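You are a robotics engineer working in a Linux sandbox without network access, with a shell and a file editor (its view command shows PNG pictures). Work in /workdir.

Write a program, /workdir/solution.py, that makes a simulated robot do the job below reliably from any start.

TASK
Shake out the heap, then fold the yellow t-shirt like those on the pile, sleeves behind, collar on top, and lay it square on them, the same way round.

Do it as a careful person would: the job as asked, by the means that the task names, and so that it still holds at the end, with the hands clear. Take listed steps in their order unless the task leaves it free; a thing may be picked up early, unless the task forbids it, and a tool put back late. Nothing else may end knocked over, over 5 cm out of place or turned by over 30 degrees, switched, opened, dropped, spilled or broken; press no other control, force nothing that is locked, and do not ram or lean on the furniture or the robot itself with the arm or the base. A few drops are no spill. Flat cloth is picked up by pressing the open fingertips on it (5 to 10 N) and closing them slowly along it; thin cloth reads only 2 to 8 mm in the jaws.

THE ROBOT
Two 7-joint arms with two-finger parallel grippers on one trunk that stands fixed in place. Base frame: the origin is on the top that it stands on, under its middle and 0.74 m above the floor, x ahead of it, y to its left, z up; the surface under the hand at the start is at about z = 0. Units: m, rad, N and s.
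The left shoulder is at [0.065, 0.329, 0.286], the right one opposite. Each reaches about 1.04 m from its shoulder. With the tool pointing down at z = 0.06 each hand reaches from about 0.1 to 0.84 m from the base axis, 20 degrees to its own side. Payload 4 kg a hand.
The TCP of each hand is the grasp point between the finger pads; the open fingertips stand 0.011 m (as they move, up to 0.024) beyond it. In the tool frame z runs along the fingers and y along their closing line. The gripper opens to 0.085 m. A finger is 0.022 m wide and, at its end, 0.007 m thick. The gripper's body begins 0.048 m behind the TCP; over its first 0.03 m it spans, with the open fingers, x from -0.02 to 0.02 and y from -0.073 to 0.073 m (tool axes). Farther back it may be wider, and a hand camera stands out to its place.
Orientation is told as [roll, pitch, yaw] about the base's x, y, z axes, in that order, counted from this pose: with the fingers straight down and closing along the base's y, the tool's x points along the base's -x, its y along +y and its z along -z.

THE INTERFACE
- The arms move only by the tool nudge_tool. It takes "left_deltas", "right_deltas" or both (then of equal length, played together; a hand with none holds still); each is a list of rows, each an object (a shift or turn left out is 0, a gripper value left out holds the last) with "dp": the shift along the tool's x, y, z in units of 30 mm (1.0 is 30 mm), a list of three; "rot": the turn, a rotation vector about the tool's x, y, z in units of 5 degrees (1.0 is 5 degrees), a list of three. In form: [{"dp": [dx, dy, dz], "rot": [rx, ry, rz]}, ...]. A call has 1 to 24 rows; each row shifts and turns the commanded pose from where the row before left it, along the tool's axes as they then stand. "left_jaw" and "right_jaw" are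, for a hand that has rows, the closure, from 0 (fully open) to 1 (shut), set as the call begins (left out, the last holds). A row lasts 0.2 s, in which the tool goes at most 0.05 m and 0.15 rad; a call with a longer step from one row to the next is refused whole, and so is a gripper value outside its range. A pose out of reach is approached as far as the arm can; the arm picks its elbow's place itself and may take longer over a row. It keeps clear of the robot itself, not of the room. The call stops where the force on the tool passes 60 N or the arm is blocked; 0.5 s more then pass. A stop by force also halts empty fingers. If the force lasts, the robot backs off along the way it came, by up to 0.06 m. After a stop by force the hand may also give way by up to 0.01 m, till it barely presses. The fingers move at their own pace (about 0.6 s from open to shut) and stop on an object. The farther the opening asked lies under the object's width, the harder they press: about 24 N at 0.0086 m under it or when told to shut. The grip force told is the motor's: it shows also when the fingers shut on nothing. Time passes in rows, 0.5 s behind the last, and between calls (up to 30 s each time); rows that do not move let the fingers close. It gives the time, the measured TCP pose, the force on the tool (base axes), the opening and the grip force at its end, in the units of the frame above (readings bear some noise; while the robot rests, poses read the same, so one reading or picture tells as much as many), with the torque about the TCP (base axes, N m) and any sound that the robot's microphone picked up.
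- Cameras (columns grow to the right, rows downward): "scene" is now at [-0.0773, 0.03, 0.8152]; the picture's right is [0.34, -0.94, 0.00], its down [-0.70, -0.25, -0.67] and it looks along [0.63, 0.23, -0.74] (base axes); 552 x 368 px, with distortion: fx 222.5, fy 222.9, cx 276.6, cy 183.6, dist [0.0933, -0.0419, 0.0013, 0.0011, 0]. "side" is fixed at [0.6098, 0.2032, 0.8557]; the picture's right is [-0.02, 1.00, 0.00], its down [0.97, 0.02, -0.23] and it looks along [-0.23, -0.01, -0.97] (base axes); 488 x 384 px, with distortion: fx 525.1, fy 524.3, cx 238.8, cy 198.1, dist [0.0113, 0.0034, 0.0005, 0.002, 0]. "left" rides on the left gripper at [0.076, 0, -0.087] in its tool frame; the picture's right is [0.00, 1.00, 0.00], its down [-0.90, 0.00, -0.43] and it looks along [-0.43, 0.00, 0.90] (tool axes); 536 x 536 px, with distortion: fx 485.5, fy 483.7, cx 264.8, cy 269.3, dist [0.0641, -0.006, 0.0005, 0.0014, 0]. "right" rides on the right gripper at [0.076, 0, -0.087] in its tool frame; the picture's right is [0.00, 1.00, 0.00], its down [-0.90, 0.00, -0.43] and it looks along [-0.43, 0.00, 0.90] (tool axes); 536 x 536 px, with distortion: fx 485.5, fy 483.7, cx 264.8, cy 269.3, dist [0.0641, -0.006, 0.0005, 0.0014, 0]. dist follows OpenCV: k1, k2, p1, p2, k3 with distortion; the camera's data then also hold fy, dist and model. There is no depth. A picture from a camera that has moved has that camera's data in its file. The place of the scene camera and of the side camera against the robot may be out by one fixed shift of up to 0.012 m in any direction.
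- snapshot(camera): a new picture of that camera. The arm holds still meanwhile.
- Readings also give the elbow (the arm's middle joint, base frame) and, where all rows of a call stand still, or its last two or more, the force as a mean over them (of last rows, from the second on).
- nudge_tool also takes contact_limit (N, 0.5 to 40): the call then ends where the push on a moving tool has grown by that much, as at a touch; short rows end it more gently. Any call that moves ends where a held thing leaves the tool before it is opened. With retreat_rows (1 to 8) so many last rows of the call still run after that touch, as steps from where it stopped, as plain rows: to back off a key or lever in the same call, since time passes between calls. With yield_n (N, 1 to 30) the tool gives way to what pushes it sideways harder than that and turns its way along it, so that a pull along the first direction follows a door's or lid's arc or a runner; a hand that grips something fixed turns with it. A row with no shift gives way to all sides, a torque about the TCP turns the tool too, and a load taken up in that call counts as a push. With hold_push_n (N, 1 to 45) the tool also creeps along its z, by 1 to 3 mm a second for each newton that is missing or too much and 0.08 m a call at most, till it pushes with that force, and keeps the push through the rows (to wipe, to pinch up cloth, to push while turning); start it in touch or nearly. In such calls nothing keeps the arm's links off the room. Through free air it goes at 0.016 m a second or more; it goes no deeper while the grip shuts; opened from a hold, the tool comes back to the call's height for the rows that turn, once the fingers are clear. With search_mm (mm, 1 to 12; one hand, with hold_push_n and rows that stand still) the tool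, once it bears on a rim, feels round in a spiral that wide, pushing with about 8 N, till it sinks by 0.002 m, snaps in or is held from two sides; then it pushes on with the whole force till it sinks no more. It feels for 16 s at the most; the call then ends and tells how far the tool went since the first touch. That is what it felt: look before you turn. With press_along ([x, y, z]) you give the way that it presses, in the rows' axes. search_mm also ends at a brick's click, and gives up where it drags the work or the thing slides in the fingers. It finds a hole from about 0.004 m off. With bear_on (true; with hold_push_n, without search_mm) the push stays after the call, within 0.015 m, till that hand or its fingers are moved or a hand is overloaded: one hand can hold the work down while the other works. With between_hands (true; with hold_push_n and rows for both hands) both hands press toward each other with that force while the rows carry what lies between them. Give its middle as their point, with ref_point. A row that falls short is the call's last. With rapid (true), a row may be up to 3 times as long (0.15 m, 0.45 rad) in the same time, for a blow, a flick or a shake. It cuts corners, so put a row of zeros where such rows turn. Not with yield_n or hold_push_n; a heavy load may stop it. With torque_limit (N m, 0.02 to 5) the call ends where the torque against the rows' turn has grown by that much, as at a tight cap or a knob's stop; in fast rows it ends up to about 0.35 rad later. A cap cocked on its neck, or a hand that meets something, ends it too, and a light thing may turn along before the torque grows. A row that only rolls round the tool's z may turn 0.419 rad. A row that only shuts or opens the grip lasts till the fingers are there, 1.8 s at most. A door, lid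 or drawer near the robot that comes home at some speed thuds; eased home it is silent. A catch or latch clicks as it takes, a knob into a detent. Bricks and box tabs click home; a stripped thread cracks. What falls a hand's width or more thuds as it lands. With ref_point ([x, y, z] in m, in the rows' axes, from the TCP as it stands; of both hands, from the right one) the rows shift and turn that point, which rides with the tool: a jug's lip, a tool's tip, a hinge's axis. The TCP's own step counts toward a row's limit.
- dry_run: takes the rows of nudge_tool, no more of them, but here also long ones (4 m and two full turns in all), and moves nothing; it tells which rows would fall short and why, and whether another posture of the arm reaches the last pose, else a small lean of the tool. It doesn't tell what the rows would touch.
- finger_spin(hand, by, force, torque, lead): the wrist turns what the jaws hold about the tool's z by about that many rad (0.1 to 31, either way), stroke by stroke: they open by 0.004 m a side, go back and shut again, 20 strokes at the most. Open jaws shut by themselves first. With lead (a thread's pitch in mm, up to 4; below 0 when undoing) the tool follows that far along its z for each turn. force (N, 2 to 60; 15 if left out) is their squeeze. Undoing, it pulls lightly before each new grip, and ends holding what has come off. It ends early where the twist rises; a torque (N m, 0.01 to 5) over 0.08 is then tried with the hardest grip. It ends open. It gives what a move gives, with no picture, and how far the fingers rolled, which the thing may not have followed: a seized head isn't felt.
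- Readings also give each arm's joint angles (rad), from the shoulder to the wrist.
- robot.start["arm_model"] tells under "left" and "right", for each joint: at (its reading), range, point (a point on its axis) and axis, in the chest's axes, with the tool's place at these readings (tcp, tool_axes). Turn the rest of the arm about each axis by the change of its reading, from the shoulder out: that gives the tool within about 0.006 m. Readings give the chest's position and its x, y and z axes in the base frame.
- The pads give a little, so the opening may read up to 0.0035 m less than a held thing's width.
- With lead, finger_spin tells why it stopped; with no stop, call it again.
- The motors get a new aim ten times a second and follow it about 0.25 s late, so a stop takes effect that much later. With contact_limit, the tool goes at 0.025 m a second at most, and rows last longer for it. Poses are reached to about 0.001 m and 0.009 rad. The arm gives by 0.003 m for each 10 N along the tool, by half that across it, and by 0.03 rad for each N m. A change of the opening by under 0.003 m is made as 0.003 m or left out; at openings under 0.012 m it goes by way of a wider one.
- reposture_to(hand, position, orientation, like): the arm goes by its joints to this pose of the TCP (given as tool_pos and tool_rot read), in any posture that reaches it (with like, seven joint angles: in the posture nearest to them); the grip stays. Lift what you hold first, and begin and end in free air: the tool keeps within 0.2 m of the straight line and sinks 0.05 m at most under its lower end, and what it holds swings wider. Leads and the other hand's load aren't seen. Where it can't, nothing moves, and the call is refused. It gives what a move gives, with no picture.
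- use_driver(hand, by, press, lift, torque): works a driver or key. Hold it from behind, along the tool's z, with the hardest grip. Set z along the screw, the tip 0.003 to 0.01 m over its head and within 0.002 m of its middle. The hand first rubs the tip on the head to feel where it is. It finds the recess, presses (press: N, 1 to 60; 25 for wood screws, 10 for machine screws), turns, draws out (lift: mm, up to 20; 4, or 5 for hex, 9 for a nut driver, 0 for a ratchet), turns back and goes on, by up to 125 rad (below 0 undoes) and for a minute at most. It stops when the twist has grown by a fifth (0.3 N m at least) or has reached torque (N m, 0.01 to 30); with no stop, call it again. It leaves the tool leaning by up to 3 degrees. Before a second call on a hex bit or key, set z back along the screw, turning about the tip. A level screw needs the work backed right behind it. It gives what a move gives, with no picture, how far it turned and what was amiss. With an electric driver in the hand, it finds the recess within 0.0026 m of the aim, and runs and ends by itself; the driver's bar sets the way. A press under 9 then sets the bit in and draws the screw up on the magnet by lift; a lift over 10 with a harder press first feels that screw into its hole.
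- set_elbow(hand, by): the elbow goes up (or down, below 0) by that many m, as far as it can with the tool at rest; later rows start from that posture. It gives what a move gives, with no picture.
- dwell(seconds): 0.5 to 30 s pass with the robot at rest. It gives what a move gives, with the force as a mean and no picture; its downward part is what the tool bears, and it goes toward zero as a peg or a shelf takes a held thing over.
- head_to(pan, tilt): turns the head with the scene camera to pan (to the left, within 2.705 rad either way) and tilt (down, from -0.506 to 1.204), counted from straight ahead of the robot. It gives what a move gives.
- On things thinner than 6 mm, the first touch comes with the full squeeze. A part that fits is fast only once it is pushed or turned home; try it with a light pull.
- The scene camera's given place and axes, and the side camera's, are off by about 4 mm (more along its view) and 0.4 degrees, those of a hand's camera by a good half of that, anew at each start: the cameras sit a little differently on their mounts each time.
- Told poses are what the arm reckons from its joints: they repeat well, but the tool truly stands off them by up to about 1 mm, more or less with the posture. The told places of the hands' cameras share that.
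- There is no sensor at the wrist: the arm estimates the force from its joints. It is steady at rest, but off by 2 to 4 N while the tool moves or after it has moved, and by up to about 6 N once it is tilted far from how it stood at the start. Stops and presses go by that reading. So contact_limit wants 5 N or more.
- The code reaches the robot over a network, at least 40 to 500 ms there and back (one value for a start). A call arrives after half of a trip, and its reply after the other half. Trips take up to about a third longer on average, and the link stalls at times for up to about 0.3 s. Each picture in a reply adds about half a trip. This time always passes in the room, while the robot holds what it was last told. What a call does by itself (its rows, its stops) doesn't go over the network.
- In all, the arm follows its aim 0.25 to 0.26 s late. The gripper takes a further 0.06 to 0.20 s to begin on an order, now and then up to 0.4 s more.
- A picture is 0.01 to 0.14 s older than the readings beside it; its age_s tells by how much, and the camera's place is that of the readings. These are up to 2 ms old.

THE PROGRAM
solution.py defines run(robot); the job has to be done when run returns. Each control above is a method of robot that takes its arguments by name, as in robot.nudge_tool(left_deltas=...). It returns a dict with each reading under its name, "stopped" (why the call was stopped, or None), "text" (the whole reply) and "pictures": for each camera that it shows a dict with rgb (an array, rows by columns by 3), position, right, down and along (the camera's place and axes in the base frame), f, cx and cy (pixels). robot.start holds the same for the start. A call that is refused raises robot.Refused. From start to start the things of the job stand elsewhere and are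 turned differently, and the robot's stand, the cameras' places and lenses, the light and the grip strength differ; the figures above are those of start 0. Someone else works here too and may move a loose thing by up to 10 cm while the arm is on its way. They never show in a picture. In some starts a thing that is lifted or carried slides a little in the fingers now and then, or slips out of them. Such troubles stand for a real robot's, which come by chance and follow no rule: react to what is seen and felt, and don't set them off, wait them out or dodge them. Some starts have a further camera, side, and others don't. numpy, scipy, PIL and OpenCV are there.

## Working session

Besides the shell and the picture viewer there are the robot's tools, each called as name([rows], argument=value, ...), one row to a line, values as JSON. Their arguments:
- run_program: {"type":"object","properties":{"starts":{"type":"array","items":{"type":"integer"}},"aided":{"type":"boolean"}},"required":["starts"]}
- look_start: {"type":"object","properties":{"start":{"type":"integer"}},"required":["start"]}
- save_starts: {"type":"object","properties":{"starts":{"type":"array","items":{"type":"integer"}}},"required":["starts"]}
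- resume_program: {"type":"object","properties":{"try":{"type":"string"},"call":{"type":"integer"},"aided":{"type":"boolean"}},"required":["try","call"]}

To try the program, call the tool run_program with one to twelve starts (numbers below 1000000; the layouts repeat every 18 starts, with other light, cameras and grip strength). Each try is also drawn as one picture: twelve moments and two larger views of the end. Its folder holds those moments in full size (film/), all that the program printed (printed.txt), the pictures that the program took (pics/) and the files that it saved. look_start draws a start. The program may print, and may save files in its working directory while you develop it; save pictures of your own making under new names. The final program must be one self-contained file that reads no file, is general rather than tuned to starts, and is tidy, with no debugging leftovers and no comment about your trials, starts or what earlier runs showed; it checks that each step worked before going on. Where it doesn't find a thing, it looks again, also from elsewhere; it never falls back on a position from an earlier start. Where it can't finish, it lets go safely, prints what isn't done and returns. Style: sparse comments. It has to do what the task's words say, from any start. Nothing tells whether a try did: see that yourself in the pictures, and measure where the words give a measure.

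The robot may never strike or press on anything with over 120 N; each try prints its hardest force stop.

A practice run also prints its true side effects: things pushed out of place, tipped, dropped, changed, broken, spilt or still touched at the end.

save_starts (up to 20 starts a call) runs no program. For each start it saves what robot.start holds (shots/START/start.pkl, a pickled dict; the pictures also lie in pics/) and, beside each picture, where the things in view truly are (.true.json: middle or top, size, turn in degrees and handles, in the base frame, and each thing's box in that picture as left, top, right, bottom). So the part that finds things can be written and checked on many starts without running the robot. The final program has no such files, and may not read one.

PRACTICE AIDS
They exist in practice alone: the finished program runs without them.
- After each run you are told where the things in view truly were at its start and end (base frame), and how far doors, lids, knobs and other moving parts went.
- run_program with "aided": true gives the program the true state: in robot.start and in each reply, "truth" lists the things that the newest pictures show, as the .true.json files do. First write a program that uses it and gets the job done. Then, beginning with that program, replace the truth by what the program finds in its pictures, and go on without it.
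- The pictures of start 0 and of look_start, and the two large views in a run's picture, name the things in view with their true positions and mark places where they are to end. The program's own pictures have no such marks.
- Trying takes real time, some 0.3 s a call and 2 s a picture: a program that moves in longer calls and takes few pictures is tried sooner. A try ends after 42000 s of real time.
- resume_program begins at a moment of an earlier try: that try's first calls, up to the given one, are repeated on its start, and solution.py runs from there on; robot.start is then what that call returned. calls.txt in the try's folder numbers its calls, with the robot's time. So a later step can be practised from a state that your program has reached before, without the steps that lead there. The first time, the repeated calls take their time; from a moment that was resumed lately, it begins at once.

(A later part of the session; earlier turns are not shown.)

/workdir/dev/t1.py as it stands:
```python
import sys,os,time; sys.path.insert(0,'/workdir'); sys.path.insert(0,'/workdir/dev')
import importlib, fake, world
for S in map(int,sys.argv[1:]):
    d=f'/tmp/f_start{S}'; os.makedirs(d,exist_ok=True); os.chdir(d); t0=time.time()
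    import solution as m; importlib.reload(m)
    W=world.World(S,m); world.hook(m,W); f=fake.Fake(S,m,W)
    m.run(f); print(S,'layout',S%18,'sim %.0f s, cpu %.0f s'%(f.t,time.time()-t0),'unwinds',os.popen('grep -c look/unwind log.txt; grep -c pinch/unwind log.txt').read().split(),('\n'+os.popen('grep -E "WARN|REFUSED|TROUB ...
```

```bash
cd /workdir/dev; ls -la . src; wc -l src/*; cat mk.sh all.sh
```

```text
.:
total 196
drwxr-xr-x 5 agent agent 4096 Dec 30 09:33 .
drwxr-xr-x 7 agent agent 4096 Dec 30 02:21 ..
-rw-r--r-- 1 agent agent  143 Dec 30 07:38 all.sh
-rw-r--r-- 1 agent agent  271 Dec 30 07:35 both.sh
-rw-r--r-- 1 agent agent 1774 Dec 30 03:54 c1.py
-rw-r--r-- 1 agent agent 1028 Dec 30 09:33 c2.py
-rw-r--r-- 1 agent agent 4161 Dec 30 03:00 e.py
-rw-r--r-- 1 agent agent 4484 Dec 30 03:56 fake.py
-rw-r--r-- 1 agent agent  778 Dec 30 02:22 geo.py
-rw-r--r-- 1 agent agent 2546 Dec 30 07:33 hm.py
-rw-r--r-- 1 agent agent  707 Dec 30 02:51 kin.py
-rw-r--r-- 1 agent agent  256 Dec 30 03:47 lay.py
-rw-r--r-- 1 agent agent  235 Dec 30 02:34 ld.py
-rw-r--r-- 1 agent agent 1031 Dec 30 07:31 lg.py
-rw-r--r-- 1 agent agent 9932 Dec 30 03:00 lib.py
-rw-r--r-- 1 agent agent 9997 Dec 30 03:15 load.txt
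-rw-r--r-- 1 agent agent   70 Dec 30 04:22 mk.sh
-rw-r--r-- 1 agent agent  667 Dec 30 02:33 mont.py
-rw-r--r-- 1 agent agent  752 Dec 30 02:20 mont0.py
-rw-r--r-- 1 agent agent  682 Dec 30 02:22 mont1.py
-rw-r--r-- 1 agent agent  334 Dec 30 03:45 o1.py
drwxr-xr-x 4 agent agent 4096 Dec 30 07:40 old
-rw-r--r-- 1 agent agent 4055 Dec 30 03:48 p1.py
-rw-r--r-- 1 agent agent  674 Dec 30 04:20 p2.py
-rw-r--r-- 1 agent agent 1186 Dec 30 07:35 p3.py
-rw-r--r-- 1 agent agent  714 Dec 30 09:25 pw.py
-rw-r--r-- 1 agent agent  962 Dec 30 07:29 seq.py
drwxr-xr-x 2 agent agent 4096 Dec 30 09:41 src
-rw-r--r-- 1 agent agent  610 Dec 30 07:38 t1.py
-rw-r--r-- 1 agent agent 1334 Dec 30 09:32 t2.py
-rw-r--r-- 1 agent agent  513 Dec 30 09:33 t3.py
drwxr-xr-x 2 agent agent 4096 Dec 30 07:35 v
-rw-r--r-- 1 agent agent 1052 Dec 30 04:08 v1.py
-rw-r--r-- 1 agent agent  954 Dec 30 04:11 v2.py
-rw-r--r-- 1 agent agent  274 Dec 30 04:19 v3.py
-rw-r--r-- 1 agent agent  701 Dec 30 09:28 v4.py
-rw-r--r-- 1 agent agent  536 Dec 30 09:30 v5.py
-rw-r--r-- 1 agent agent 2349 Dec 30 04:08 vl.py
-rw-r--r-- 1 agent agent 3256 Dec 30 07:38 world.py
-rw-r--r-- 1 agent agent  584 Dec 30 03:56 x1.py
-rw-r--r-- 1 agent agent 4610 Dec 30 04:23 x2.py
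-rw-r--r-- 1 agent agent 1777 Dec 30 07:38 x3.py

src:
total 80
drwxr-xr-x 2 agent agent  4096 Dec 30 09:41 .
drwxr-xr-x 5 agent agent  4096 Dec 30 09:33 ..
-rw-r--r-- 1 agent agent 15767 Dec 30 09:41 1_arm.py
-rw-r--r-- 1 agent agent  9414 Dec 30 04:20 2_see.py
-rw-r--r-- 1 agent agent  6543 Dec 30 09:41 3_shape.py
-rw-r--r-- 1 agent agent  6114 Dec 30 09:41 4_plan.py
-rw-r--r-- 1 agent agent 21322 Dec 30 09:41 5_job.py
-rw-r--r-- 1 agent agent  2254 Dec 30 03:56 8_log.py
  365 src/1_arm.py
  222 src/2_see.py
  136 src/3_shape.py
  115 src/4_plan.py
  402 src/5_job.py
   37 src/8_log.py
 1277 total
cat /workdir/dev/src/[1-8]*.py /workdir/dev/$1 > /workdir/solution.py
python3 t1.py 0 1 2 3 4 5 6 7 8 > /tmp/a.txt 2>&1 & python3 t1.py 9 10 11 12 13 14 15 16 17 > /tmp/b.txt 2>&1; wait; cat /tmp/a.txt /tmp/b.txt
```

```bash
cd /workdir/dev; cat src/1_arm.py
```

```text
"""Shake out the yellow t-shirt, fold it, and lay it on the pile.

The heap is lifted by two far corners and laid out, lifted again by its hem and laid flat on its
front. Both sides are folded in, the collar end is folded over, and the packet is carried to the pile.
"""
import contextlib
import math

import cv2
import numpy as np
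from scipy.ndimage import map_coordinates
from scipy.optimize import least_squares
from scipy.spatial.transform import Rotation

HANDS = ('left', 'right')
SIDE = {'left': 1.0, 'right': -1.0}
SHOULDER = {h: np.array([0.06, 0.33 * SIDE[h], 0.286]) for h in HANDS}
UPPER, FORE, HAND = 0.421, 0.314, 0.309
TIP = 0.0237                      # TCP to fingertips at small openings
FULL = 0.085
CAMERA = np.array([0.076, 0.0, -0.087])
DOWN = np.diag([-1.0, 1.0, -1.0])
UP = np.array([0.0, 0.0, 1.0])
norm = np.linalg.norm


class Trouble(Exception):
    """A step went wrong in a way that a fresh look may mend."""


class Missed(Trouble):
    """The cloth lies much as it did, and the step can be tried again."""


class Slipped(Trouble):
    """A hand has lost the cloth."""


class OutOfReach(Trouble):
    """An arm can't get to its pose by this way."""


def vec(*a):
    return np.array(a, float)


def unit(v):
    return v / np.maximum(norm(v, axis=-1, keepdims=True), 1e-9)


def heading(a):
    return np.stack([np.cos(a), np.sin(a)], -1)


def bearing(v):
    return np.arctan2(v[..., 1], v[..., 0])


def perp(v):
    return np.stack([-v[..., 1], v[..., 0]], -1)


def wrap(a):
    return (a + math.pi) % (2 * math.pi) - math.pi


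def swing(old, new):
    """The turn between two lines from the right hand to the left that doesn't cross the arms."""
    return wrap(bearing(new) - math.pi / 2) - wrap(bearing(old) - math.pi / 2)


def over(v):
    return np.maximum(v, 0)


# A pose is [x, y, z, yaw, lean x, lean y]; the lean is the way the fingers point, in rad off the vertical.

def tilt(lean):
    v = np.stack([lean[..., 1], -lean[..., 0], 0 * lean[..., 0]], -1)
    return Rotation.from_rotvec(v.reshape(-1, 3)).as_matrix().reshape(v.shape + (3,))


def axes(q):
    c, s = np.cos(q[..., 3]), np.sin(q[..., 3])
    o = 0 * c
    return tilt(q[..., 4:]) @ np.stack([-c, -s, o, -s, c, o, o, o, o - 1], -1).reshape(c.shape + (3, 3))


def to_pose(h, p, R, roll=0.0):
    """The pose at p with axes R whose yaw puts the last joint nearest to roll."""
    lean = unit(R[..., :2, 2]) * np.arccos(np.clip(-R[..., 2:, 2], -1, 1))
    yaw = bearing(-(np.swapaxes(tilt(lean), -1, -2) @ R)[..., 0])
    q = np.concatenate([p, yaw[..., None], lean], -1)
    q[..., 3] += 2 * math.pi * SIDE[h] * np.round((roll_joint(h, q) - roll) / (2 * math.pi))
    return q


def shifted(q, dz=0.0, dxy=(0.0, 0.0)):
    return q + vec(dxy[0], dxy[1], dz, 0, 0, 0)


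def fingertips(q):
    return q[:3] + TIP * axes(q)[:, 2]


def azimuth(h, q):
    d = q[..., :2] - HAND * np.sin(q[..., 4:]) - SHOULDER[h][:2]
    return np.arctan2(d[..., 1], np.maximum(d[..., 0], 0.02))


def roll_joint(h, q):
    return math.pi - SIDE[h] * (q[..., 3] - azimuth(h, q))


def posture(h, q, R):
    """Elbow, wrist, shoulder-to-wrist distance and wrist bend, with the elbow up."""
    wrist = q[..., :3] - HAND * R[..., 2]
    span = norm(wrist - SHOULDER[h], axis=-1, keepdims=True)
    e = (wrist - SHOULDER[h]) / span
    c = np.minimum(span, UPPER + FORE - 1e-3)
    a = np.clip((UPPER ** 2 - FORE ** 2 + c * c) / (2 * c), -UPPER, UPPER)
    elbow = SHOULDER[h] + a * e + np.sqrt(UPPER ** 2 - a * a) * unit(UP - e * e[..., 2:])
    return elbow, wrist, span[..., 0], np.arccos(np.clip((unit(wrist - elbow) * R[..., 2]).sum(-1), -1, 1))


HAND_BALLS = np.array([[0, 0, 0, .022], [0, .035, -.05, .03], [0, -.035, -.05, .03], [.072, .03, -.105, .028],
                       [.072, -.03, -.105, .028], [0, 0, -.1, .048], [0, 0, -.16, .048], [0, 0, -.23, .05]])
RADII = np.r_[HAND_BALLS[:, 3], np.full(7, 0.055)]
POSTS = np.array([[0, 0, .04], [0, 0, .12], [-.01, 0, .2], [-.04, 0, .3], [-.06, 0, .45], [-.08, 0, .6], [-.06, 0, .78]]
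                 + [[.06, y, z] for y in (-.33, .33) for z in (.04, .12, .2, .286)])


def balls(h, q, R=None):
    R = axes(q) if R is None else R
    elbow, wrist, _, _ = posture(h, q, R)
    links = [wrist + (elbow - wrist) * t for t in (0, .25, .5, .75, 1)]
    links += [elbow + (SHOULDER[h] - elbow) * t for t in (.25, .5)]
    return np.concatenate([q[..., None, :3] + HAND_BALLS[:, :3] @ np.swapaxes(R, -1, -2), np.stack(links, -2)], -2)


def gaps(a, b):
    """Distances between two sets of points, along their last two axes."""
    square = (a * a).sum(-1)[..., :, None] + (b * b).sum(-1)[..., None, :] - 2 * a @ np.swapaxes(b, -1, -2)
    return np.sqrt(over(square))


def clearance(left, right):
    return (gaps(balls('left', left), balls('right', right)) - RADII[:, None] - RADII).min((-1, -2))


def strain(h, q):
    """Zero for an easy pose; it grows near the arm's limits, an upright upper arm and the robot's posts."""
    R = axes(q)
    elbow, wrist, span, bend = posture(h, q, R)
    radius = norm(wrist[..., :2] - SHOULDER[h][:2], axis=-1)
    ahead = ((elbow - SHOULDER[h])[..., :2] * unit((wrist - SHOULDER[h])[..., :2])).sum(-1)
    room = (gaps(balls(h, q, R), POSTS) - RADII[:, None] - 0.05).min((-1, -2))
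    return ((over(span - 0.70) / 0.02) ** 2 + (over(0.275 - span) / 0.015) ** 2 + (over(bend - 1.65) / 0.2) ** 2
            + (over(np.abs(roll_joint(h, q)) - 2.4) / 0.4) ** 2 + (over(0.04 - room) / 0.015) ** 2
            + (over(0.24 - radius) / 0.12) ** 2 + (over(0.08 - ahead) / 0.12) ** 2)


def poses_at(point, yaws, leans, gap=0.0):
    """Poses with the fingertips over the point and their lowest corner at its height."""
    q = np.zeros((len(leans), 6))
    q[:, :3], q[:, 3], q[:, 4:] = point, yaws, leans
    R = axes(q)
    q[:, :3] -= TIP * R[:, :, 2]
    q[:, 2] += 0.011 * np.abs(R[:, 2, 0]) + (gap / 2 + 0.007) * np.abs(R[:, 2, 1])
    return q


LEANS = np.array([(a, b) for a in np.arange(-8, 9) * 0.12 for b in np.arange(-8, 9) * 0.12 if a * a + b * b < 1])


def carry_options(h, point, yaw, lean=(0.0, 0.0), before=None):
    q = poses_at(point, yaw, LEANS + lean)
    cost = strain(h, q) + 3 * (LEANS ** 2).sum(1) + 20 * over(norm(q[:, 4:], axis=1) - (1.2 if point[2] > 0.12 else 0.9))
    if before is not None:
        cost += ((q[:, 4:] - before[4:]) ** 2).sum(1)
    return q, cost


def slide(yaw, inward, gap):
    """How far a hand slides inward before it shuts, so that its inner finger doesn't drag the shirt outward."""
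    closing = perp(heading(yaw))
    share = (closing * inward).sum(-1, keepdims=True)
    return closing * share * np.abs(share) * gap / 2


def pinch_options(h, xy, inward, slack, later=(), scoop=0.0, gap=0.0):
    """Pinches that close on xy along the inward way, give or take slack, with the outer finger a little lower.

    later lists the places that the hand will go to, each with the turn it will have made by then.
    """
    base = bearing(inward) - math.pi / 2
    base += round((SIDE[h] * math.pi - base) / math.pi) * math.pi
    half, off, lean = [a.ravel() for a in np.meshgrid([-1, 0, 1], np.linspace(-slack, slack, 7), np.arange(-7, 8) * 0.09)]
    yaws = base + half * math.pi + off
    leans = lean[:, None] * heading(yaws) + (scoop * np.cos(off))[:, None] * heading(bearing(inward) + off)
    q = poses_at(vec(*xy, 0), yaws, leans, gap)
    q[:, :2] -= slide(yaws, inward, gap)
    cost = strain(h, q) + 5 * lean ** 2 + off ** 2 + 0.01 * roll_joint(h, q) ** 2
    for place, turn in later:
        moved = q * vec(0, 0, 0, 1, 0, 0) + vec(*place, 0, turn, 0, 0)
        cost += (over(np.abs(roll_joint(h, moved)) - 2.4) / 0.4) ** 2
    return q, cost


def look_options(h, target, height, aside):
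    """Poses whose camera looks down at the target, preferably from the hand's own side."""
    dx, dy, rise, turn = [a.ravel() for a in np.meshgrid(np.arange(-5, 4) * 0.07, np.arange(-7, 8) * 0.05,
                                                         [0.0, -0.08], [-0.6, 0.0, 0.6])]
    offset = np.stack([dx, dy, height + rise], 1)
    along = -unit(offset)
    outward = np.c_[heading(bearing(target - SHOULDER[h][:2]) + turn), 0 * turn]
    upward = unit(outward - (outward * along).sum(1, keepdims=True) * along)
    x, z = unit(0.903 * upward - 0.43 * along), unit(0.903 * along + 0.43 * upward)
    R = np.stack([x, np.cross(z, x), z], -1)
    q = to_pose(h, vec(*target, 0) + offset - R @ CAMERA, R)
    return q, strain(h, q) + 20 * (dx ** 2 + (dy - aside * SIDE[h]) ** 2) - 8 * rise + 0.3 * turn ** 2


def choose(options, room=0.03, keep=40):
    """The cheapest pose of each hand such that the arms keep clear of each other, and the cost."""
    order = {h: np.argsort(cost)[:keep] for h, (_, cost) in options.items()}
    best = {h: options[h][0][order[h][0]] for h in options}
    if len(options) < 2 or clearance(best['left'], best['right']) > room:
        return best, sum(cost.min() for _, cost in options.values())
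    (ql, cl), (qr, cr) = [(options[h][0][order[h]], options[h][1][order[h]]) for h in HANDS]
    a, b = balls('left', ql), balls('right', qr)
    apart = gaps(a.reshape(-1, 3), b.reshape(-1, 3)).reshape(len(a), -1, len(b), len(RADII))
    apart = (apart - RADII[:, None, None] - RADII).min((1, 3))
    total = cl[:, None] + cr + (over(room - apart) / 0.012) ** 2
    i, j = np.unravel_index(total.argmin(), total.shape)
    if apart[i, j] < room / 2 and keep < 160:
        return choose(options, room, 160)
    return {'left': ql[i], 'right': qr[j]}, total[i, j]


def parked(h):
    return vec(0.38, 0.5 * SIDE[h], 0.3, SIDE[h] * (math.pi + 0.4), 0, 0)


class Arms:
    """Both arms, moved through lists of stages; a stage maps each moving hand to a pose."""

    def __init__(self, robot):
        self.robot, self.last, self.aim = robot, {}, {}
        self.settle(robot.start)

    def pose(self, h):
        R = Rotation.from_euler('xyz', self.last[h + '_tool_rot']).as_matrix() @ DOWN
        return to_pose(h, vec(*self.last[h + '_tool_pos']), R, self.last[h + '_joint angles'][6])

    def settle(self, readings):
        """Takes the aims afresh from readings made at rest."""
        self.last = {**self.last, **readings}
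        self.aim = {h: self.pose(h) for h in HANDS}

    def opening(self, h):
        return self.last[h + '_grip_width']

    def rows(self, stages, step, turn):
        now, rows = {h: self.aim[h] for h in stages[0]}, []
        for stage, size in zip(stages, np.broadcast_to(step, len(stages))):
            change = {h: stage[h] - now[h] for h in now}
            n = max(1, *(math.ceil(max(norm(d[:3]) / size, norm(d[3:]) / turn) - 1e-6) for d in change.values()))
            rows += [{h: now[h] + change[h] * (i + 1) / n for h in now} for i in range(n)]
            now = stage
        return rows

    def call(self, rows, jaws=None, **options):
        """One nudge; tells whether it ran to its end."""
        for h in rows[0]:
            q = np.array([self.aim[h]] + [row[h] for row in rows])
            R = axes(q)
            back = np.swapaxes(R[:-1], 1, 2)
            shifts = (back @ np.diff(q[:, :3], axis=0)[..., None])[..., 0] / 0.03
            turns = Rotation.from_matrix(back @ R[1:]).as_rotvec() / math.radians(5)
            options[h + '_deltas'] = [{'dp': s.tolist(), 'rot': t.tolist()} for s, t in zip(shifts, turns)]
            if jaws and h in jaws:
                options[h + '_jaw'] = 1 - jaws[h] / FULL
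        self.last = self.robot.nudge_tool(**options)
        whole = not self.last['stopped'] and 'out of reach' not in self.last['text']
        for h in rows[0]:
            self.aim[h] = rows[-1][h].copy() if whole else self.pose(h)
            if whole and 'hold_push_n' in options:
                self.aim[h][:3] = self.pose(h)[:3] + 0.0003 * options['hold_push_n'] * axes(self.aim[h])[:, 2]
        return whole

    def move(self, stages, step=0.045, jaws=None, rapid=False, holding=False):
        """Plays the stages, passing by rows that are out of reach."""
        turn, options = (0.35, {'rapid': True}) if rapid else (0.135, {})
        rows, misses = self.rows(stages, step, turn), 0
        while rows:
            part = rows[:math.ceil(len(rows) / math.ceil(len(rows) / 24))]
            if self.call(part, jaws, **options):
                rows = rows[len(part):]
                continue
            stopped = self.last['stopped'] or ''
            if stopped and 'left the tool' not in stopped:
                raise Trouble(stopped)
            if stopped and holding:
                raise Slipped('the shirt slipped out of a hand')
            misses += 1
            at = int(np.argmin([sum(norm((row[h] - self.aim[h]) * vec(1, 1, 1, .2, .2, .2)) for h in row) for row in part]))
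            rest = rows[at + misses:]
            if not rest and max(norm(rows[-1][h][:3] - self.aim[h][:3]) for h in rows[-1]) < 0.015:
                return
            if misses > 4:
                raise OutOfReach('a pose is out of reach')
            rest = rest or rows[-1:]
            rows = self.rows(rest[:1], max(np.atleast_1d(step)), turn) + rest[1:]

    def travel(self, goal, jaws=None):
        """Takes the empty hands to the goal by a way on which the arms keep clear of each other."""
        now, goal = dict(self.aim), {**self.aim, **goal}
        high = {h: shifted(now[h], over(min(goal[h][2], 0.3) - now[h][2])) for h in HANDS}
        above = {h: shifted(goal[h], over(min(now[h][2], 0.3) - goal[h][2])) for h in HANDS}
        ways = [[goal], [high, above, goal]]
        for a, b in (HANDS, HANDS[::-1]):
            ways += [[{a: goal[a], b: now[b]}, goal], [{a: now[a], b: parked(b)}, {a: goal[a], b: parked(b)}, goal]]
        ways.append([{h: parked(h) for h in HANDS}, goal])
        least = min(0.04, clearance(now['left'], now['right']), clearance(goal['left'], goal['right']))

        def cost(way):
            rows = self.rows(way, 0.03, 0.15)
            q = {h: np.array([row[h] for row in rows]) for h in HANDS}
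            tight = over(least - 0.003 - clearance(q['left'], q['right']).min())
            return len(rows) * 0.02 + (tight / 0.005) ** 2 + sum(strain(h, q[h]).max() for h in HANDS)

        try:
            self.move(min(ways, key=cost), 0.09, jaws, rapid=True)
        except OutOfReach:
            for h in HANDS:
                self.reposture(h, parked(h))
            self.move([goal], 0.09, jaws, rapid=True)

    def reposture(self, h, q):
        """Goes to the pose by the joints, in the plain elbow-up posture that the reach model assumes."""
        R = axes(q)
        elbow, wrist, _, bend = posture(h, q, R)
        upper = unit(elbow - SHOULDER[h])
        like = [-SIDE[h] * azimuth(h, q), math.acos(upper[2]), 0, math.acos(upper @ unit(wrist - elbow)), 0, bend, roll_joint(h, q)]
        try:
            self.last = self.robot.reposture_to(hand=h, position=q[:3].tolist(), like=[float(a) for a in like],
                                                orientation=Rotation.from_matrix(R @ DOWN).as_euler('xyz').tolist())
        except self.robot.Refused:
            return
        self.aim[h] = self.pose(h)

    def wound_up(self, limit):
        return [h for h in HANDS if abs(self.last[h + '_joint angles'][2]) > limit]

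    def unwind(self, limit):
        for h in self.wound_up(limit):
            self.reposture(h, self.aim[h])

    def raise_elbows(self):
        """Lifts an elbow that has swung in toward the other arm or the trunk."""
        for h in HANDS:
            elbow, wrist, _, _ = posture(h, self.aim[h], axes(self.aim[h]))
            if SIDE[h] * (elbow - self.last[h + '_elbow'])[:2] @ perp(unit((wrist - SHOULDER[h])[:2])) > 0.045:
                self.last = self.robot.set_elbow(hand=h, by=0.3)
```

```bash
cd /workdir/dev; cat src/2_see.py
```

```text
# Pictures are resampled onto a level plane, as maps whose rows run along x and whose columns run along y.

CELL = 0.002
CORNER = vec(-0.1, -0.7)
GRID = CORNER + CELL * np.stack(np.meshgrid(np.arange(560), np.arange(760), indexing='ij'), -1)


def project(picture, points):
    d = points - np.asarray(picture['position'])
    depth = d @ np.asarray(picture['along'])
    x, y = (d @ np.asarray(picture[k]) / np.maximum(depth, 1e-3) for k in ('right', 'down'))
    k1, k2, p1, p2, k3 = picture.get('dist', [0] * 5)
    r2 = np.minimum(x * x + y * y, 3.0)
    scale = 1 + r2 * (k1 + r2 * (k2 + r2 * k3))
    u = picture['f'] * (x * scale + 2 * p1 * x * y + p2 * (r2 + 2 * x * x)) + picture['cx']
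    v = picture.get('fy', picture['f']) * (y * scale + p1 * (r2 + 2 * y * y) + 2 * p2 * x * y) + picture['cy']
    return np.where((r2 < 2.6)[..., None], np.stack([u, v], -1), -100.0), depth


def disc(radius):
    n = 2 * int(round(radius / CELL)) + 1
    return cv2.getStructuringElement(cv2.MORPH_ELLIPSE, (n, n))


def grown(mask, radius):
    return cv2.distanceTransform((~mask).astype(np.uint8), cv2.DIST_L2, 5) * CELL <= radius


def opened(mask, radius):
    return cv2.morphologyEx(mask.astype(np.uint8), cv2.MORPH_OPEN, disc(radius)) > 0


def closed(mask, radius):
    return cv2.morphologyEx(mask.astype(np.uint8), cv2.MORPH_CLOSE, disc(radius)) > 0


def blob(mask):
    """The largest patch of the mask, with its holes filled."""
    contours, _ = cv2.findContours(mask.astype(np.uint8), cv2.RETR_EXTERNAL, cv2.CHAIN_APPROX_NONE)
    out = np.zeros(mask.shape, np.uint8)
    if contours:
        cv2.drawContours(out, [max(contours, key=cv2.contourArea)], 0, 1, -1)
    return out > 0


def outline(mask):
    contours, _ = cv2.findContours(mask.astype(np.uint8), cv2.RETR_EXTERNAL, cv2.CHAIN_APPROX_NONE)
    return CORNER + CELL * max(contours, key=cv2.contourArea)[:, 0, ::-1]


def polygon(points):
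    out = np.zeros(GRID.shape[:2], np.uint8)
    cv2.fillPoly(out, [np.int32(np.round((points - CORNER) / CELL))[:, ::-1].copy()], 1)
    return out > 0


def hull(mask):
    return polygon(cv2.convexHull(outline(mask).astype(np.float32))[:, 0])


def sample(chart, points):
    i, j = np.moveaxis(np.int32(np.round((points - CORNER) / CELL)), -1, 0)
    return chart[np.clip(i, 0, chart.shape[0] - 1), np.clip(j, 0, chart.shape[1] - 1)]


def area(mask):
    return mask.sum() * CELL ** 2


class View:
    """One picture, without the parts that the robot hides."""

    def __init__(self, camera, picture, readings):
        self.camera, self.picture, self.maps = camera, picture, {}
        rows, columns = picture['rgb'].shape[:2]
        self.clear = np.zeros((rows, columns), np.uint8)
        self.clear[2:-2, 2:-2] = 1
        if camera in HANDS:
            v, u = np.mgrid[:rows, :columns]
            between = 0.32 if readings.get(camera + '_grip_width', FULL) > 0.08 else -1
            self.clear[(v - picture['cy'] > 0.12 * picture['f']) & (np.abs(u - picture['cx']) > between * picture['f'])] = 0
        for h in HANDS:
            tcp, elbow = vec(*readings[h + '_tool_pos']), vec(*readings[h + '_elbow'])
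            R = Rotation.from_euler('xyz', readings[h + '_tool_rot']).as_matrix() @ DOWN
            wrist = tcp - HAND * R[:, 2]
            parts = [(SHOULDER[h] * vec(1, 1, 0), SHOULDER[h], 0.06), (SHOULDER[h], elbow, 0.07), (elbow, wrist, 0.06)]
            if h != camera:
                parts += [(wrist, tcp, 0.075), (tcp + R @ CAMERA, tcp + R @ CAMERA - 0.04 * R[:, 2], 0.06)]
            for a, b, radius in parts:
                for pixel, depth in zip(*project(picture, np.linspace(a, b, 16))):
                    if depth > 0.1 and pixel[0] != -100:
                        cv2.circle(self.clear, tuple(int(c) for c in pixel), int(picture['f'] * radius / depth), 0, -1)

    def on(self, z):
        """Hue, saturation and value on the plane at height z, and where they are seen."""
        if z not in self.maps:
            pixels = project(self.picture, np.dstack([GRID, np.full(GRID.shape[:2], z)]))[0].astype(np.float32)
            rgb = cv2.GaussianBlur(np.ascontiguousarray(self.picture['rgb']), (0, 0), 0.7)
            rgb = cv2.remap(rgb, pixels, None, cv2.INTER_LINEAR).astype(np.float32) / 255
            seen = cv2.remap(self.clear, pixels, None, cv2.INTER_NEAREST) > 0
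            self.maps = {z: (*cv2.split(cv2.cvtColor(rgb, cv2.COLOR_RGB2HSV)), seen)}
        return self.maps[z]


def green(hue, sat, val):
    return (hue > 72) & (hue < 178) & (sat > 0.06) & (val > 0.08)


def blue(hue, sat, val):
    return (hue > 190) & (hue < 232) & (sat > 0.25) & (val > 0.1)


def red(hue, sat, val):
    return ((hue < 17) | (hue > 345)) & (sat > 0.5) & (val > 0.35)


def yellow(hue, sat, val):
    """Cloth is told from wood and floor by comparison with the picture's strongest yellow."""
    sure = (hue > 34) & (hue < 60) & (sat > 0.56) & (val > 0.3)
    usual, full = (np.median(hue[sure]), np.percentile(sat[sure], 65)) if sure.sum() > 500 else (45, 0.78)
    return (hue > usual - 12) & (hue < usual + 16) & (sat > 0.76 * full) & (val > 0.1)


def vote(views, colour, z):
    """The share of the views that see the colour at each place, and where any sees; hand cameras come first."""
    count, total = np.zeros((2,) + GRID.shape[:2], np.float32)
    for view in views:
        *hsv, seen = view.on(z)
        weight = seen * (1.0 if view.camera in HANDS else 0.01)
        count += weight * colour(*hsv)
        total += weight
    return count / np.maximum(total, 1e-6), total > 0


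def find_table(views):
    """Where the table's top is."""
    bare = opened(vote(views, green, 0.0)[0] > 0.4, 0.008)
    if area(bare) < 0.1:
        raise Trouble('the table is not in sight')
    return hull(closed(bare, 0.02))


class Cloth:
    """The yellow shirt's shape as seen from above."""

    def __init__(self, views, within, z=0.003):
        share, seen = vote(views, yellow, z)
        mask = opened(cv2.GaussianBlur(share * within, (0, 0), 1.0) > 0.55, 0.002)
        if area(blob(mask)) < 0.012:
            raise Trouble('the yellow t-shirt is not in sight')
        motif = opened(vote(views, red, z)[0] > 0.4, 0.004) & hull(blob(mask))
        self.mask = blob(closed(mask | grown(motif, 0.008), 0.004) if motif.any() else mask)
        self.area = area(self.mask)
        self.motif = area(motif & self.mask)
        self.outline = outline(self.mask)
        self.middle = GRID[self.mask].mean(0)
        self.whole = area(grown(self.mask, 0.006) & ~seen) < 0.0004

    def covers(self, points):
        return sample(self.mask, points)

    def edge(self, start, way, length):
        """The last point of the cloth on a ray, or None."""
        points = start + np.arange(0, length, 0.001)[:, None] * way
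        inside = np.flatnonzero(self.covers(points))
        return points[inside[-1]] if len(inside) else None

    def tip(self, near, way, radius):
        """The point of the outline about a place that lies farthest along a way."""
        points = self.outline[norm(self.outline - near, axis=1) < radius]
        return points[np.argmax(points @ way)] if len(points) else near


def box(points, way):
    """Middle, length along the way and width of the points' bounding box."""
    along, across = points @ way, points @ perp(way)
    middle = (along.max() + along.min()) / 2 * way + (across.max() + across.min()) / 2 * perp(way)
    return middle, np.ptp(along), np.ptp(across)


def long_axis(points):
    angles = np.arange(0, math.pi, 0.005)
    a, b = np.ptp(points @ heading(angles).T, axis=0), np.ptp(points @ perp(heading(angles)).T, axis=0)
    return heading(angles[np.argmin(np.where(a >= b, a * b, np.inf))])


class Pile:
    """The top shirt of the pile: its height, middle, size and the way that its collar points."""

    def __init__(self, views, top=None):
        if top is None:
            heights = np.arange(0.02, 0.091, 0.01)
            blur = [self.blur(views, z) for z in heights]
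            i = int(np.clip(np.argmin(blur), 1, len(heights) - 2))
            bend = blur[i - 1] + blur[i + 1] - 2 * blur[i]
            top = heights[i] + 0.005 * np.clip((blur[i - 1] - blur[i + 1]) / max(bend, 1e-9), -1, 1) + 0.008
        self.top = top
        self.mask = blob(opened(vote(views, blue, top - 0.008)[0] > 0.4, 0.004))
        if not 0.02 < area(self.mask) < 0.08:
            raise Trouble('the pile is not in sight')
        points = outline(self.mask)
        way = long_axis(points)
        self.middle, self.length, self.width = box(points, way)
        ends = [self.notch(points, way * s) for s in (1, -1)]
        self.way = way if ends[0] > ends[1] else -way

    @staticmethod
    def blur(views, z):
        share = vote(views, blue, z)[0]
        return area((share > 0.2) & (share < 0.8) & grown(blob(share > 0.8), 0.03))

    def notch(self, points, way):
        """How far an end falls short of a straight edge; a collar has a dip and sloping shoulders."""
        along, across = (points - self.middle) @ way, (points - self.middle) @ perp(way)
        end = (along > 0.25 * self.length) & (np.abs(across) < 0.4 * self.width)
        return self.length / 2 - along[end].mean()

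    def corners(self, margin):
        a, b = self.way * (self.length / 2 + margin), perp(self.way) * (self.width / 2 + margin)
        return self.middle + np.array([a + b, a - b, -a - b, -a + b])
```

```bash
cd /workdir/dev; cat src/3_shape.py
```

```text
# The shirt's own frame: s runs from the hem to the collar, t across it.

LENGTH, HALF, SLEEVE = 0.436, 0.158, 0.21
FOLD = 0.094                      # half the packet's width
TOP_EDGE = ([0, 0.03, 0.054, 0.064, 0.137, SLEEVE], LENGTH - vec(0.015, 0.011, 0, 0.01, 0.042, 0.07))


def top_edge(t):
    return np.interp(np.abs(t), *TOP_EDGE)


class Frame:
    """Where the shirt lies: the middle of its hem, and the way from the collar to the hem."""

    def __init__(self, hem, way):
        self.hem, self.way, self.across = hem, way, perp(way)

    def at(self, s, t=0.0):
        return self.hem - np.multiply.outer(s, self.way) + np.multiply.outer(t, self.across)

    def local(self, points):
        return (self.hem - points) @ self.way, (points - self.hem) @ self.across

    def fitted(self, cloth, folded=()):
        """The frame moved so that the shirt's edges fit the cloth."""
        inner = cv2.distanceTransform(cloth.mask.astype(np.uint8), cv2.DIST_L2, 5)
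        outer = cv2.distanceTransform((~cloth.mask).astype(np.uint8), cv2.DIST_L2, 5)
        distance = (outer - inner) * CELL
        edges = []
        for side in (1, -1):
            wide = FOLD - 0.015 if side in folded else 0.135
            t, s = np.arange(0.005, wide, 0.01), np.arange(0.03, 0.22, 0.01)
            edges += [np.c_[0 * t, side * t], np.c_[top_edge(t), side * t]]
            if side not in folded:
                edges.append(np.c_[s, side * (HALF + 0.03 * s)])
            elif len(folded) == 2:
                edges.append(np.c_[1.8 * s, side * FOLD + 0 * s])
        edges = np.concatenate(edges)

        def moved(x):
            way = heading(bearing(self.way) + x[2] / 0.2)
            return Frame(self.at(LENGTH / 2) + x[:2] + way * LENGTH / 2, way)

        def misfit(x):
            return map_coordinates(distance, ((moved(x).at(*edges.T) - CORNER) / CELL).T, order=1, mode='nearest')

        x = np.zeros(3)
        for scale in (0.015, 0.004):
            x = least_squares(lambda y: misfit(y - 1), x + 1, loss='soft_l1', f_scale=scale, diff_step=1e-3).x - 1
        return moved(x)

    def side(self, cloth, side, s):
        """How far the cloth reaches to one side at each s."""
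        points = [cloth.edge(self.at(a), side * self.across, 0.3) for a in np.atleast_1d(s)]
        return np.array([0.0 if p is None else side * self.local(p)[1] for p in points])

    def ends(self, cloth, t):
        """The least and the greatest s of the cloth at each t."""
        s = np.arange(-0.08, 0.55, 0.001)
        inside = [s[cloth.covers(self.at(s, a + 0 * s))] for a in np.atleast_1d(t)]
        return np.array([(a.min(), a.max()) if len(a) else (0.0, 0.0) for a in inside]).T


def corners(cloth):
    points = cv2.approxPolyDP(cloth.outline.astype(np.float32), 0.005, True)[:, 0].astype(float)
    ring = heading(np.arange(24) * math.pi / 12) * 0.025
    return points[cloth.covers(points[:, None] + ring).mean(1) < 0.45]


def find_hem(cloth, expected=None):
    """The nearly straight edge between two square corners that is most like the hem, and how like it is."""
    best, found, points = 0.0, None, corners(cloth)
    t, s = np.linspace(-1, 1, 21), np.linspace(0.02, 0.15, 8)
    for i, a in enumerate(points):
        for b in points[:i]:
            half = norm(a - b) / 2
            if not 0.85 < half / HALF < 1.08:
                continue
            way = perp(unit(a - b))
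            frame = Frame((a + b) / 2, way * np.sign(way @ (a - cloth.middle)))
            edge = max((cloth.covers(frame.at(0.016 - bow * (1 - t * t), t * (half - 0.02)))
                        & ~cloth.covers(frame.at(-0.014 - bow * (1 - t * t), t * half))).mean() - 3 * abs(bow)
                       for bow in (-0.012, 0, 0.012, 0.024))
            sides = [(cloth.covers(frame.at(s, k * (half - 0.015 - 0.1 * s)))
                      & ~cloth.covers(frame.at(s, k * (half + 0.015 + 0.15 * s)))).mean() for k in (1, -1)]
            score = edge * (0.5 + 0.25 * sum(sides)) - 0.5 * abs(half / HALF - 1)
            if expected is not None and expected.way @ frame.way > 0.9 and norm(expected.hem - frame.hem) < 0.1:
                score += 0.15
            if score > best:
                best, found = score, frame
    return found, best


def lies_flat(cloth, frame):
    """Whether the body lies spread out with both sleeves beside it."""
    t, s = np.linspace(-0.12, 0.12, 13), np.arange(0.03, 0.21, 0.02)
    low, high = frame.ends(cloth, t)
    sides = np.array([frame.side(cloth, k, s) for k in (1, -1)])
    sleeves = [frame.side(cloth, k, np.arange(0.27, 0.38, 0.02)).max() for k in (1, -1)]
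    return (np.abs(low).max() < 0.02 and np.abs(high - top_edge(t)).max() < 0.022
            and np.abs(sides - HALF - 0.03 * s).max() < 0.022 and min(sleeves) > 0.178)


def lies_folded(cloth, frame, folded):
    """Whether the shirt has its full length and straight folds on the folded sides."""
    t = vec(-0.04, 0, 0.04)
    low, high = frame.ends(cloth, t)
    sides = np.array([frame.side(cloth, k, np.arange(0.04, 0.39, 0.02)) for k in folded])
    return (np.abs(low).max() < 0.025 and np.abs(high - top_edge(t)).max() < 0.025
            and (np.abs(sides - FOLD) < 0.027).all())


class Packet:
    """The folded shirt: its middle, size and the way that its collar points, which is near the given one."""

    def __init__(self, cloth, way):
        ways = heading(bearing(way) + np.arange(-0.3, 0.3, 0.005))
        spans = [np.subtract(*np.percentile(cloth.outline @ w.T, [93, 7], axis=0)) for w in (ways, perp(ways))]
        self.way = ways[np.argmin(spans[0] + 2 * spans[1])]
        self.middle, self.length, self.width = box(cloth.outline, self.way)
        self.fill = cloth.area / (self.length * self.width)
        self.frame = Frame(self.middle, self.way)
        self.face_up = cloth.motif > 0.0015

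    def like(self, pile, short):
        """Whether it is square, front up and of the pile's size; it may be shorter by so much."""
        return (self.face_up and self.fill > 0.83 and abs(self.width - pile.width) < 0.021
                and -short < self.length - pile.length < 0.028)

    def beyond(self, pile):
        """How far each corner lies outside the pile's edges, along it and across it."""
        signs = np.array([(1, 1), (1, -1), (-1, -1), (-1, 1)])
        points = self.middle + (signs * (self.length, self.width) / 2) @ [self.way, perp(self.way)]
        return (points - pile.middle) @ np.array([pile.way, perp(pile.way)]).T * signs - vec(pile.length, pile.width) / 2
```

```bash
cd /workdir/dev; cat src/4_plan.py
```

```text
GRIP = 0.066                      # from the middle to each hand at the collar end
CUFFS, HEM_SPAN = 0.40, 0.285     # between the hands while they hold the shirt up
CUFF_HANG, HEM_HANG = 0.31, 0.425
SIDE_SLACK = (1.2, 0.6)           # how far a side pinch may be turned, at the hem and at the sleeve


class Lay:
    """A way to lay the shirt: half its outline, the s at which the hands let go, their span and the pinches to follow."""

    def __init__(self, half, held, span, pinches):
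        self.outline = np.array(half + [(s, -t) for s, t in half[::-1]])
        self.held, self.span, self.pinches = held, span, pinches


FROM_CUFFS = Lay([(-0.02, 0.17), (0.2, 0.175), (0.26, 0.18), (0.32, 0.2)], CUFF_HANG, CUFFS, [((0, 0.14), (0, -0.14))])
FROM_HEM = Lay([(-0.005, 0.16), (0.22, 0.168), (0.27, 0.195), (0.365, 0.21), (0.44, 0.06)], 0.015, HEM_SPAN,
               [((0.02, 0.15), (0.35, 0.2)), ((0.02, -0.15), (0.35, -0.2)),
                ((0.42, GRIP), (0.42, -GRIP)), ((-0.005, GRIP), (-0.005, -GRIP))])


class Room:
    """The table's top and where other things stand on it."""

    def __init__(self, views):
        self.top = find_table(views)
        self.things = np.zeros_like(self.top)

    def update(self, views, cloth):
        bare, seen = vote(views, green, 0.0)
        shown = seen & (vote(views, yellow, 0.003)[0] < 0.2) & ~grown(cloth.mask, 0.004)
        self.things = np.where(shown, opened(self.top & shown & (bare < 0.3), 0.008), self.things)

    def weigh(self, h, options):
        """Adds to each pose's cost how near the hand comes to the table and the things on it."""
        q, cost = options
        hand = q[:, None, :3] + HAND_BALLS[1:, :3] @ np.swapaxes(axes(q), 1, 2)
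        level = 0.06 * sample(self.things, hand[..., None, :2] + heading(np.arange(6)) * 0.015).any(-1)
        return q, cost + (over(level + HAND_BALLS[1:, 3] - 0.008 - hand[..., 2]).max(1) / 0.006) ** 2

    def pinch_cost(self, points, inward, slacks):
        """How hard it is to pinch at each hand's point; arms that would cross count as hard."""
        options = {h: self.weigh(h, pinch_options(h, p, inward, slack)) for (h, p), slack in zip(points.items(), slacks)}
        paths = [np.linspace(SHOULDER[h][:2], points[h], 30) for h in HANDS]
        return choose(options, keep=25)[1] + 4 * (gaps(*paths).min() < 0.03)

    def share(self, points, inward):
        """The cost of taking a side at hem and sleeve, and which hand takes which."""
        return min((self.pinch_cost(dict(zip(hands, points)), inward, SIDE_SLACK), hands) for hands in (HANDS, HANDS[::-1]))

    def cost(self, frame, lay):
        """How hard the arms would find the pinches on a shirt that lies there."""
        total = 0.0
        for a, b in lay.pinches:
            points = [frame.at(*a), frame.at(*b)]
            if a[0] == b[0]:
                total += self.pinch_cost(dict(zip(HANDS, points)), frame.way, (0.3, 0.3))
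            else:
                total += self.share(points, frame.across)[0]
        return total

    def crowding(self, lay, ways):
        """For each way and each place of the hem on a 1 cm grid, how much of the shirt would lie badly."""
        cost = (4.0 * self.things + 1.5 * ~self.top + 3 * (GRID[..., 0] < 0.02)).astype(np.float32)
        for post in (*SHOULDER.values(), vec(0.02, 0, 0), vec(0.06, 0, 0)):
            cost[norm(GRID - post[:2], axis=-1) < 0.055] = 4
        cost, charts = cv2.blur(cost, (5, 5))[::5, ::5], []
        for way in ways:
            frame = Frame(vec(0.55, 0.55), way)
            kernel = np.zeros((111, 111), np.float32)
            cv2.fillPoly(kernel, [np.int32(np.round(frame.at(*lay.outline.T) / 0.01))[:, ::-1].copy()], 1)
            for point in frame.at(*np.reshape(lay.pinches, (-1, 2)).T):
                near = norm(np.moveaxis(np.indices(kernel.shape), 0, -1) * 0.01 - point, axis=-1)
                kernel += 8 * over(1 - near / 0.045)
            charts.append(cv2.filter2D(cost, -1, kernel, borderType=cv2.BORDER_REPLICATE) / 20)
        return np.array(charts)

    def place(self, lay, like=None, mirrored=False):
        """The best frame to lay the shirt in, with the left hand at t > 0 unless mirrored."""
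        half = lay.span / 2 * (-1 if mirrored else 1)
        ways, hems = heading(np.radians(np.arange(0, 360, 10))), GRID[::5, ::5]
        crowd = self.crowding(lay, ways)
        if like:
            crowd += [15 * norm(Frame(hems, w).at(0.2) - like.at(0.2), axis=-1) ** 2 + 1 - w @ like.way for w in ways]

        def reach(h, point):
            radius = norm(point - SHOULDER[h][:2], axis=-1)
            return ((over(radius - 0.66) / 0.09) ** 2 + (over(radius - 0.84) / 0.03) ** 2 + (over(0.26 - radius) / 0.05) ** 2
                    + (over(0.17 - point[..., 0]) / 0.05) ** 2)

        rough = crowd.copy()
        for chart, way in zip(rough, ways):
            frame = Frame(hems, way)
            for a, b in lay.pinches + [((lay.held, half), (lay.held, -half))]:
                straight = reach('left', frame.at(*a)) + reach('right', frame.at(*b))
                if a[0] == b[0]:
                    chart += straight + 8 * over(-0.1 - way[0] * np.sign(a[1]))
                else:
                    chart += np.minimum(straight, reach('left', frame.at(*b)) + reach('right', frame.at(*a)))
        best, found = np.inf, None
        for _ in range(32):
            k, i, j = np.unravel_index(rough.argmin(), rough.shape)
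            if rough[k, i, j] > best:
                break
            frame = Frame(hems[i, j], ways[k])
            drawn = frame.way * np.sign(LENGTH / 2 - lay.held)
            ends = {h: carry_options(h, vec(*frame.at(lay.held, SIDE[h] * half) + 0.04 * drawn, 0.03), SIDE[h] * math.pi, -0.5 * drawn)
                    for h in HANDS}
            cost = (crowd[k, i, j] + rough[k, i, j]) / 2 + self.cost(frame, lay)
            cost += choose({h: self.weigh(h, ends[h]) for h in HANDS})[1]
            if cost < best:
                best, found = cost, frame
            rough[k, max(i - 2, 0):i + 3, max(j - 2, 0):j + 3] = np.inf
        return found
```

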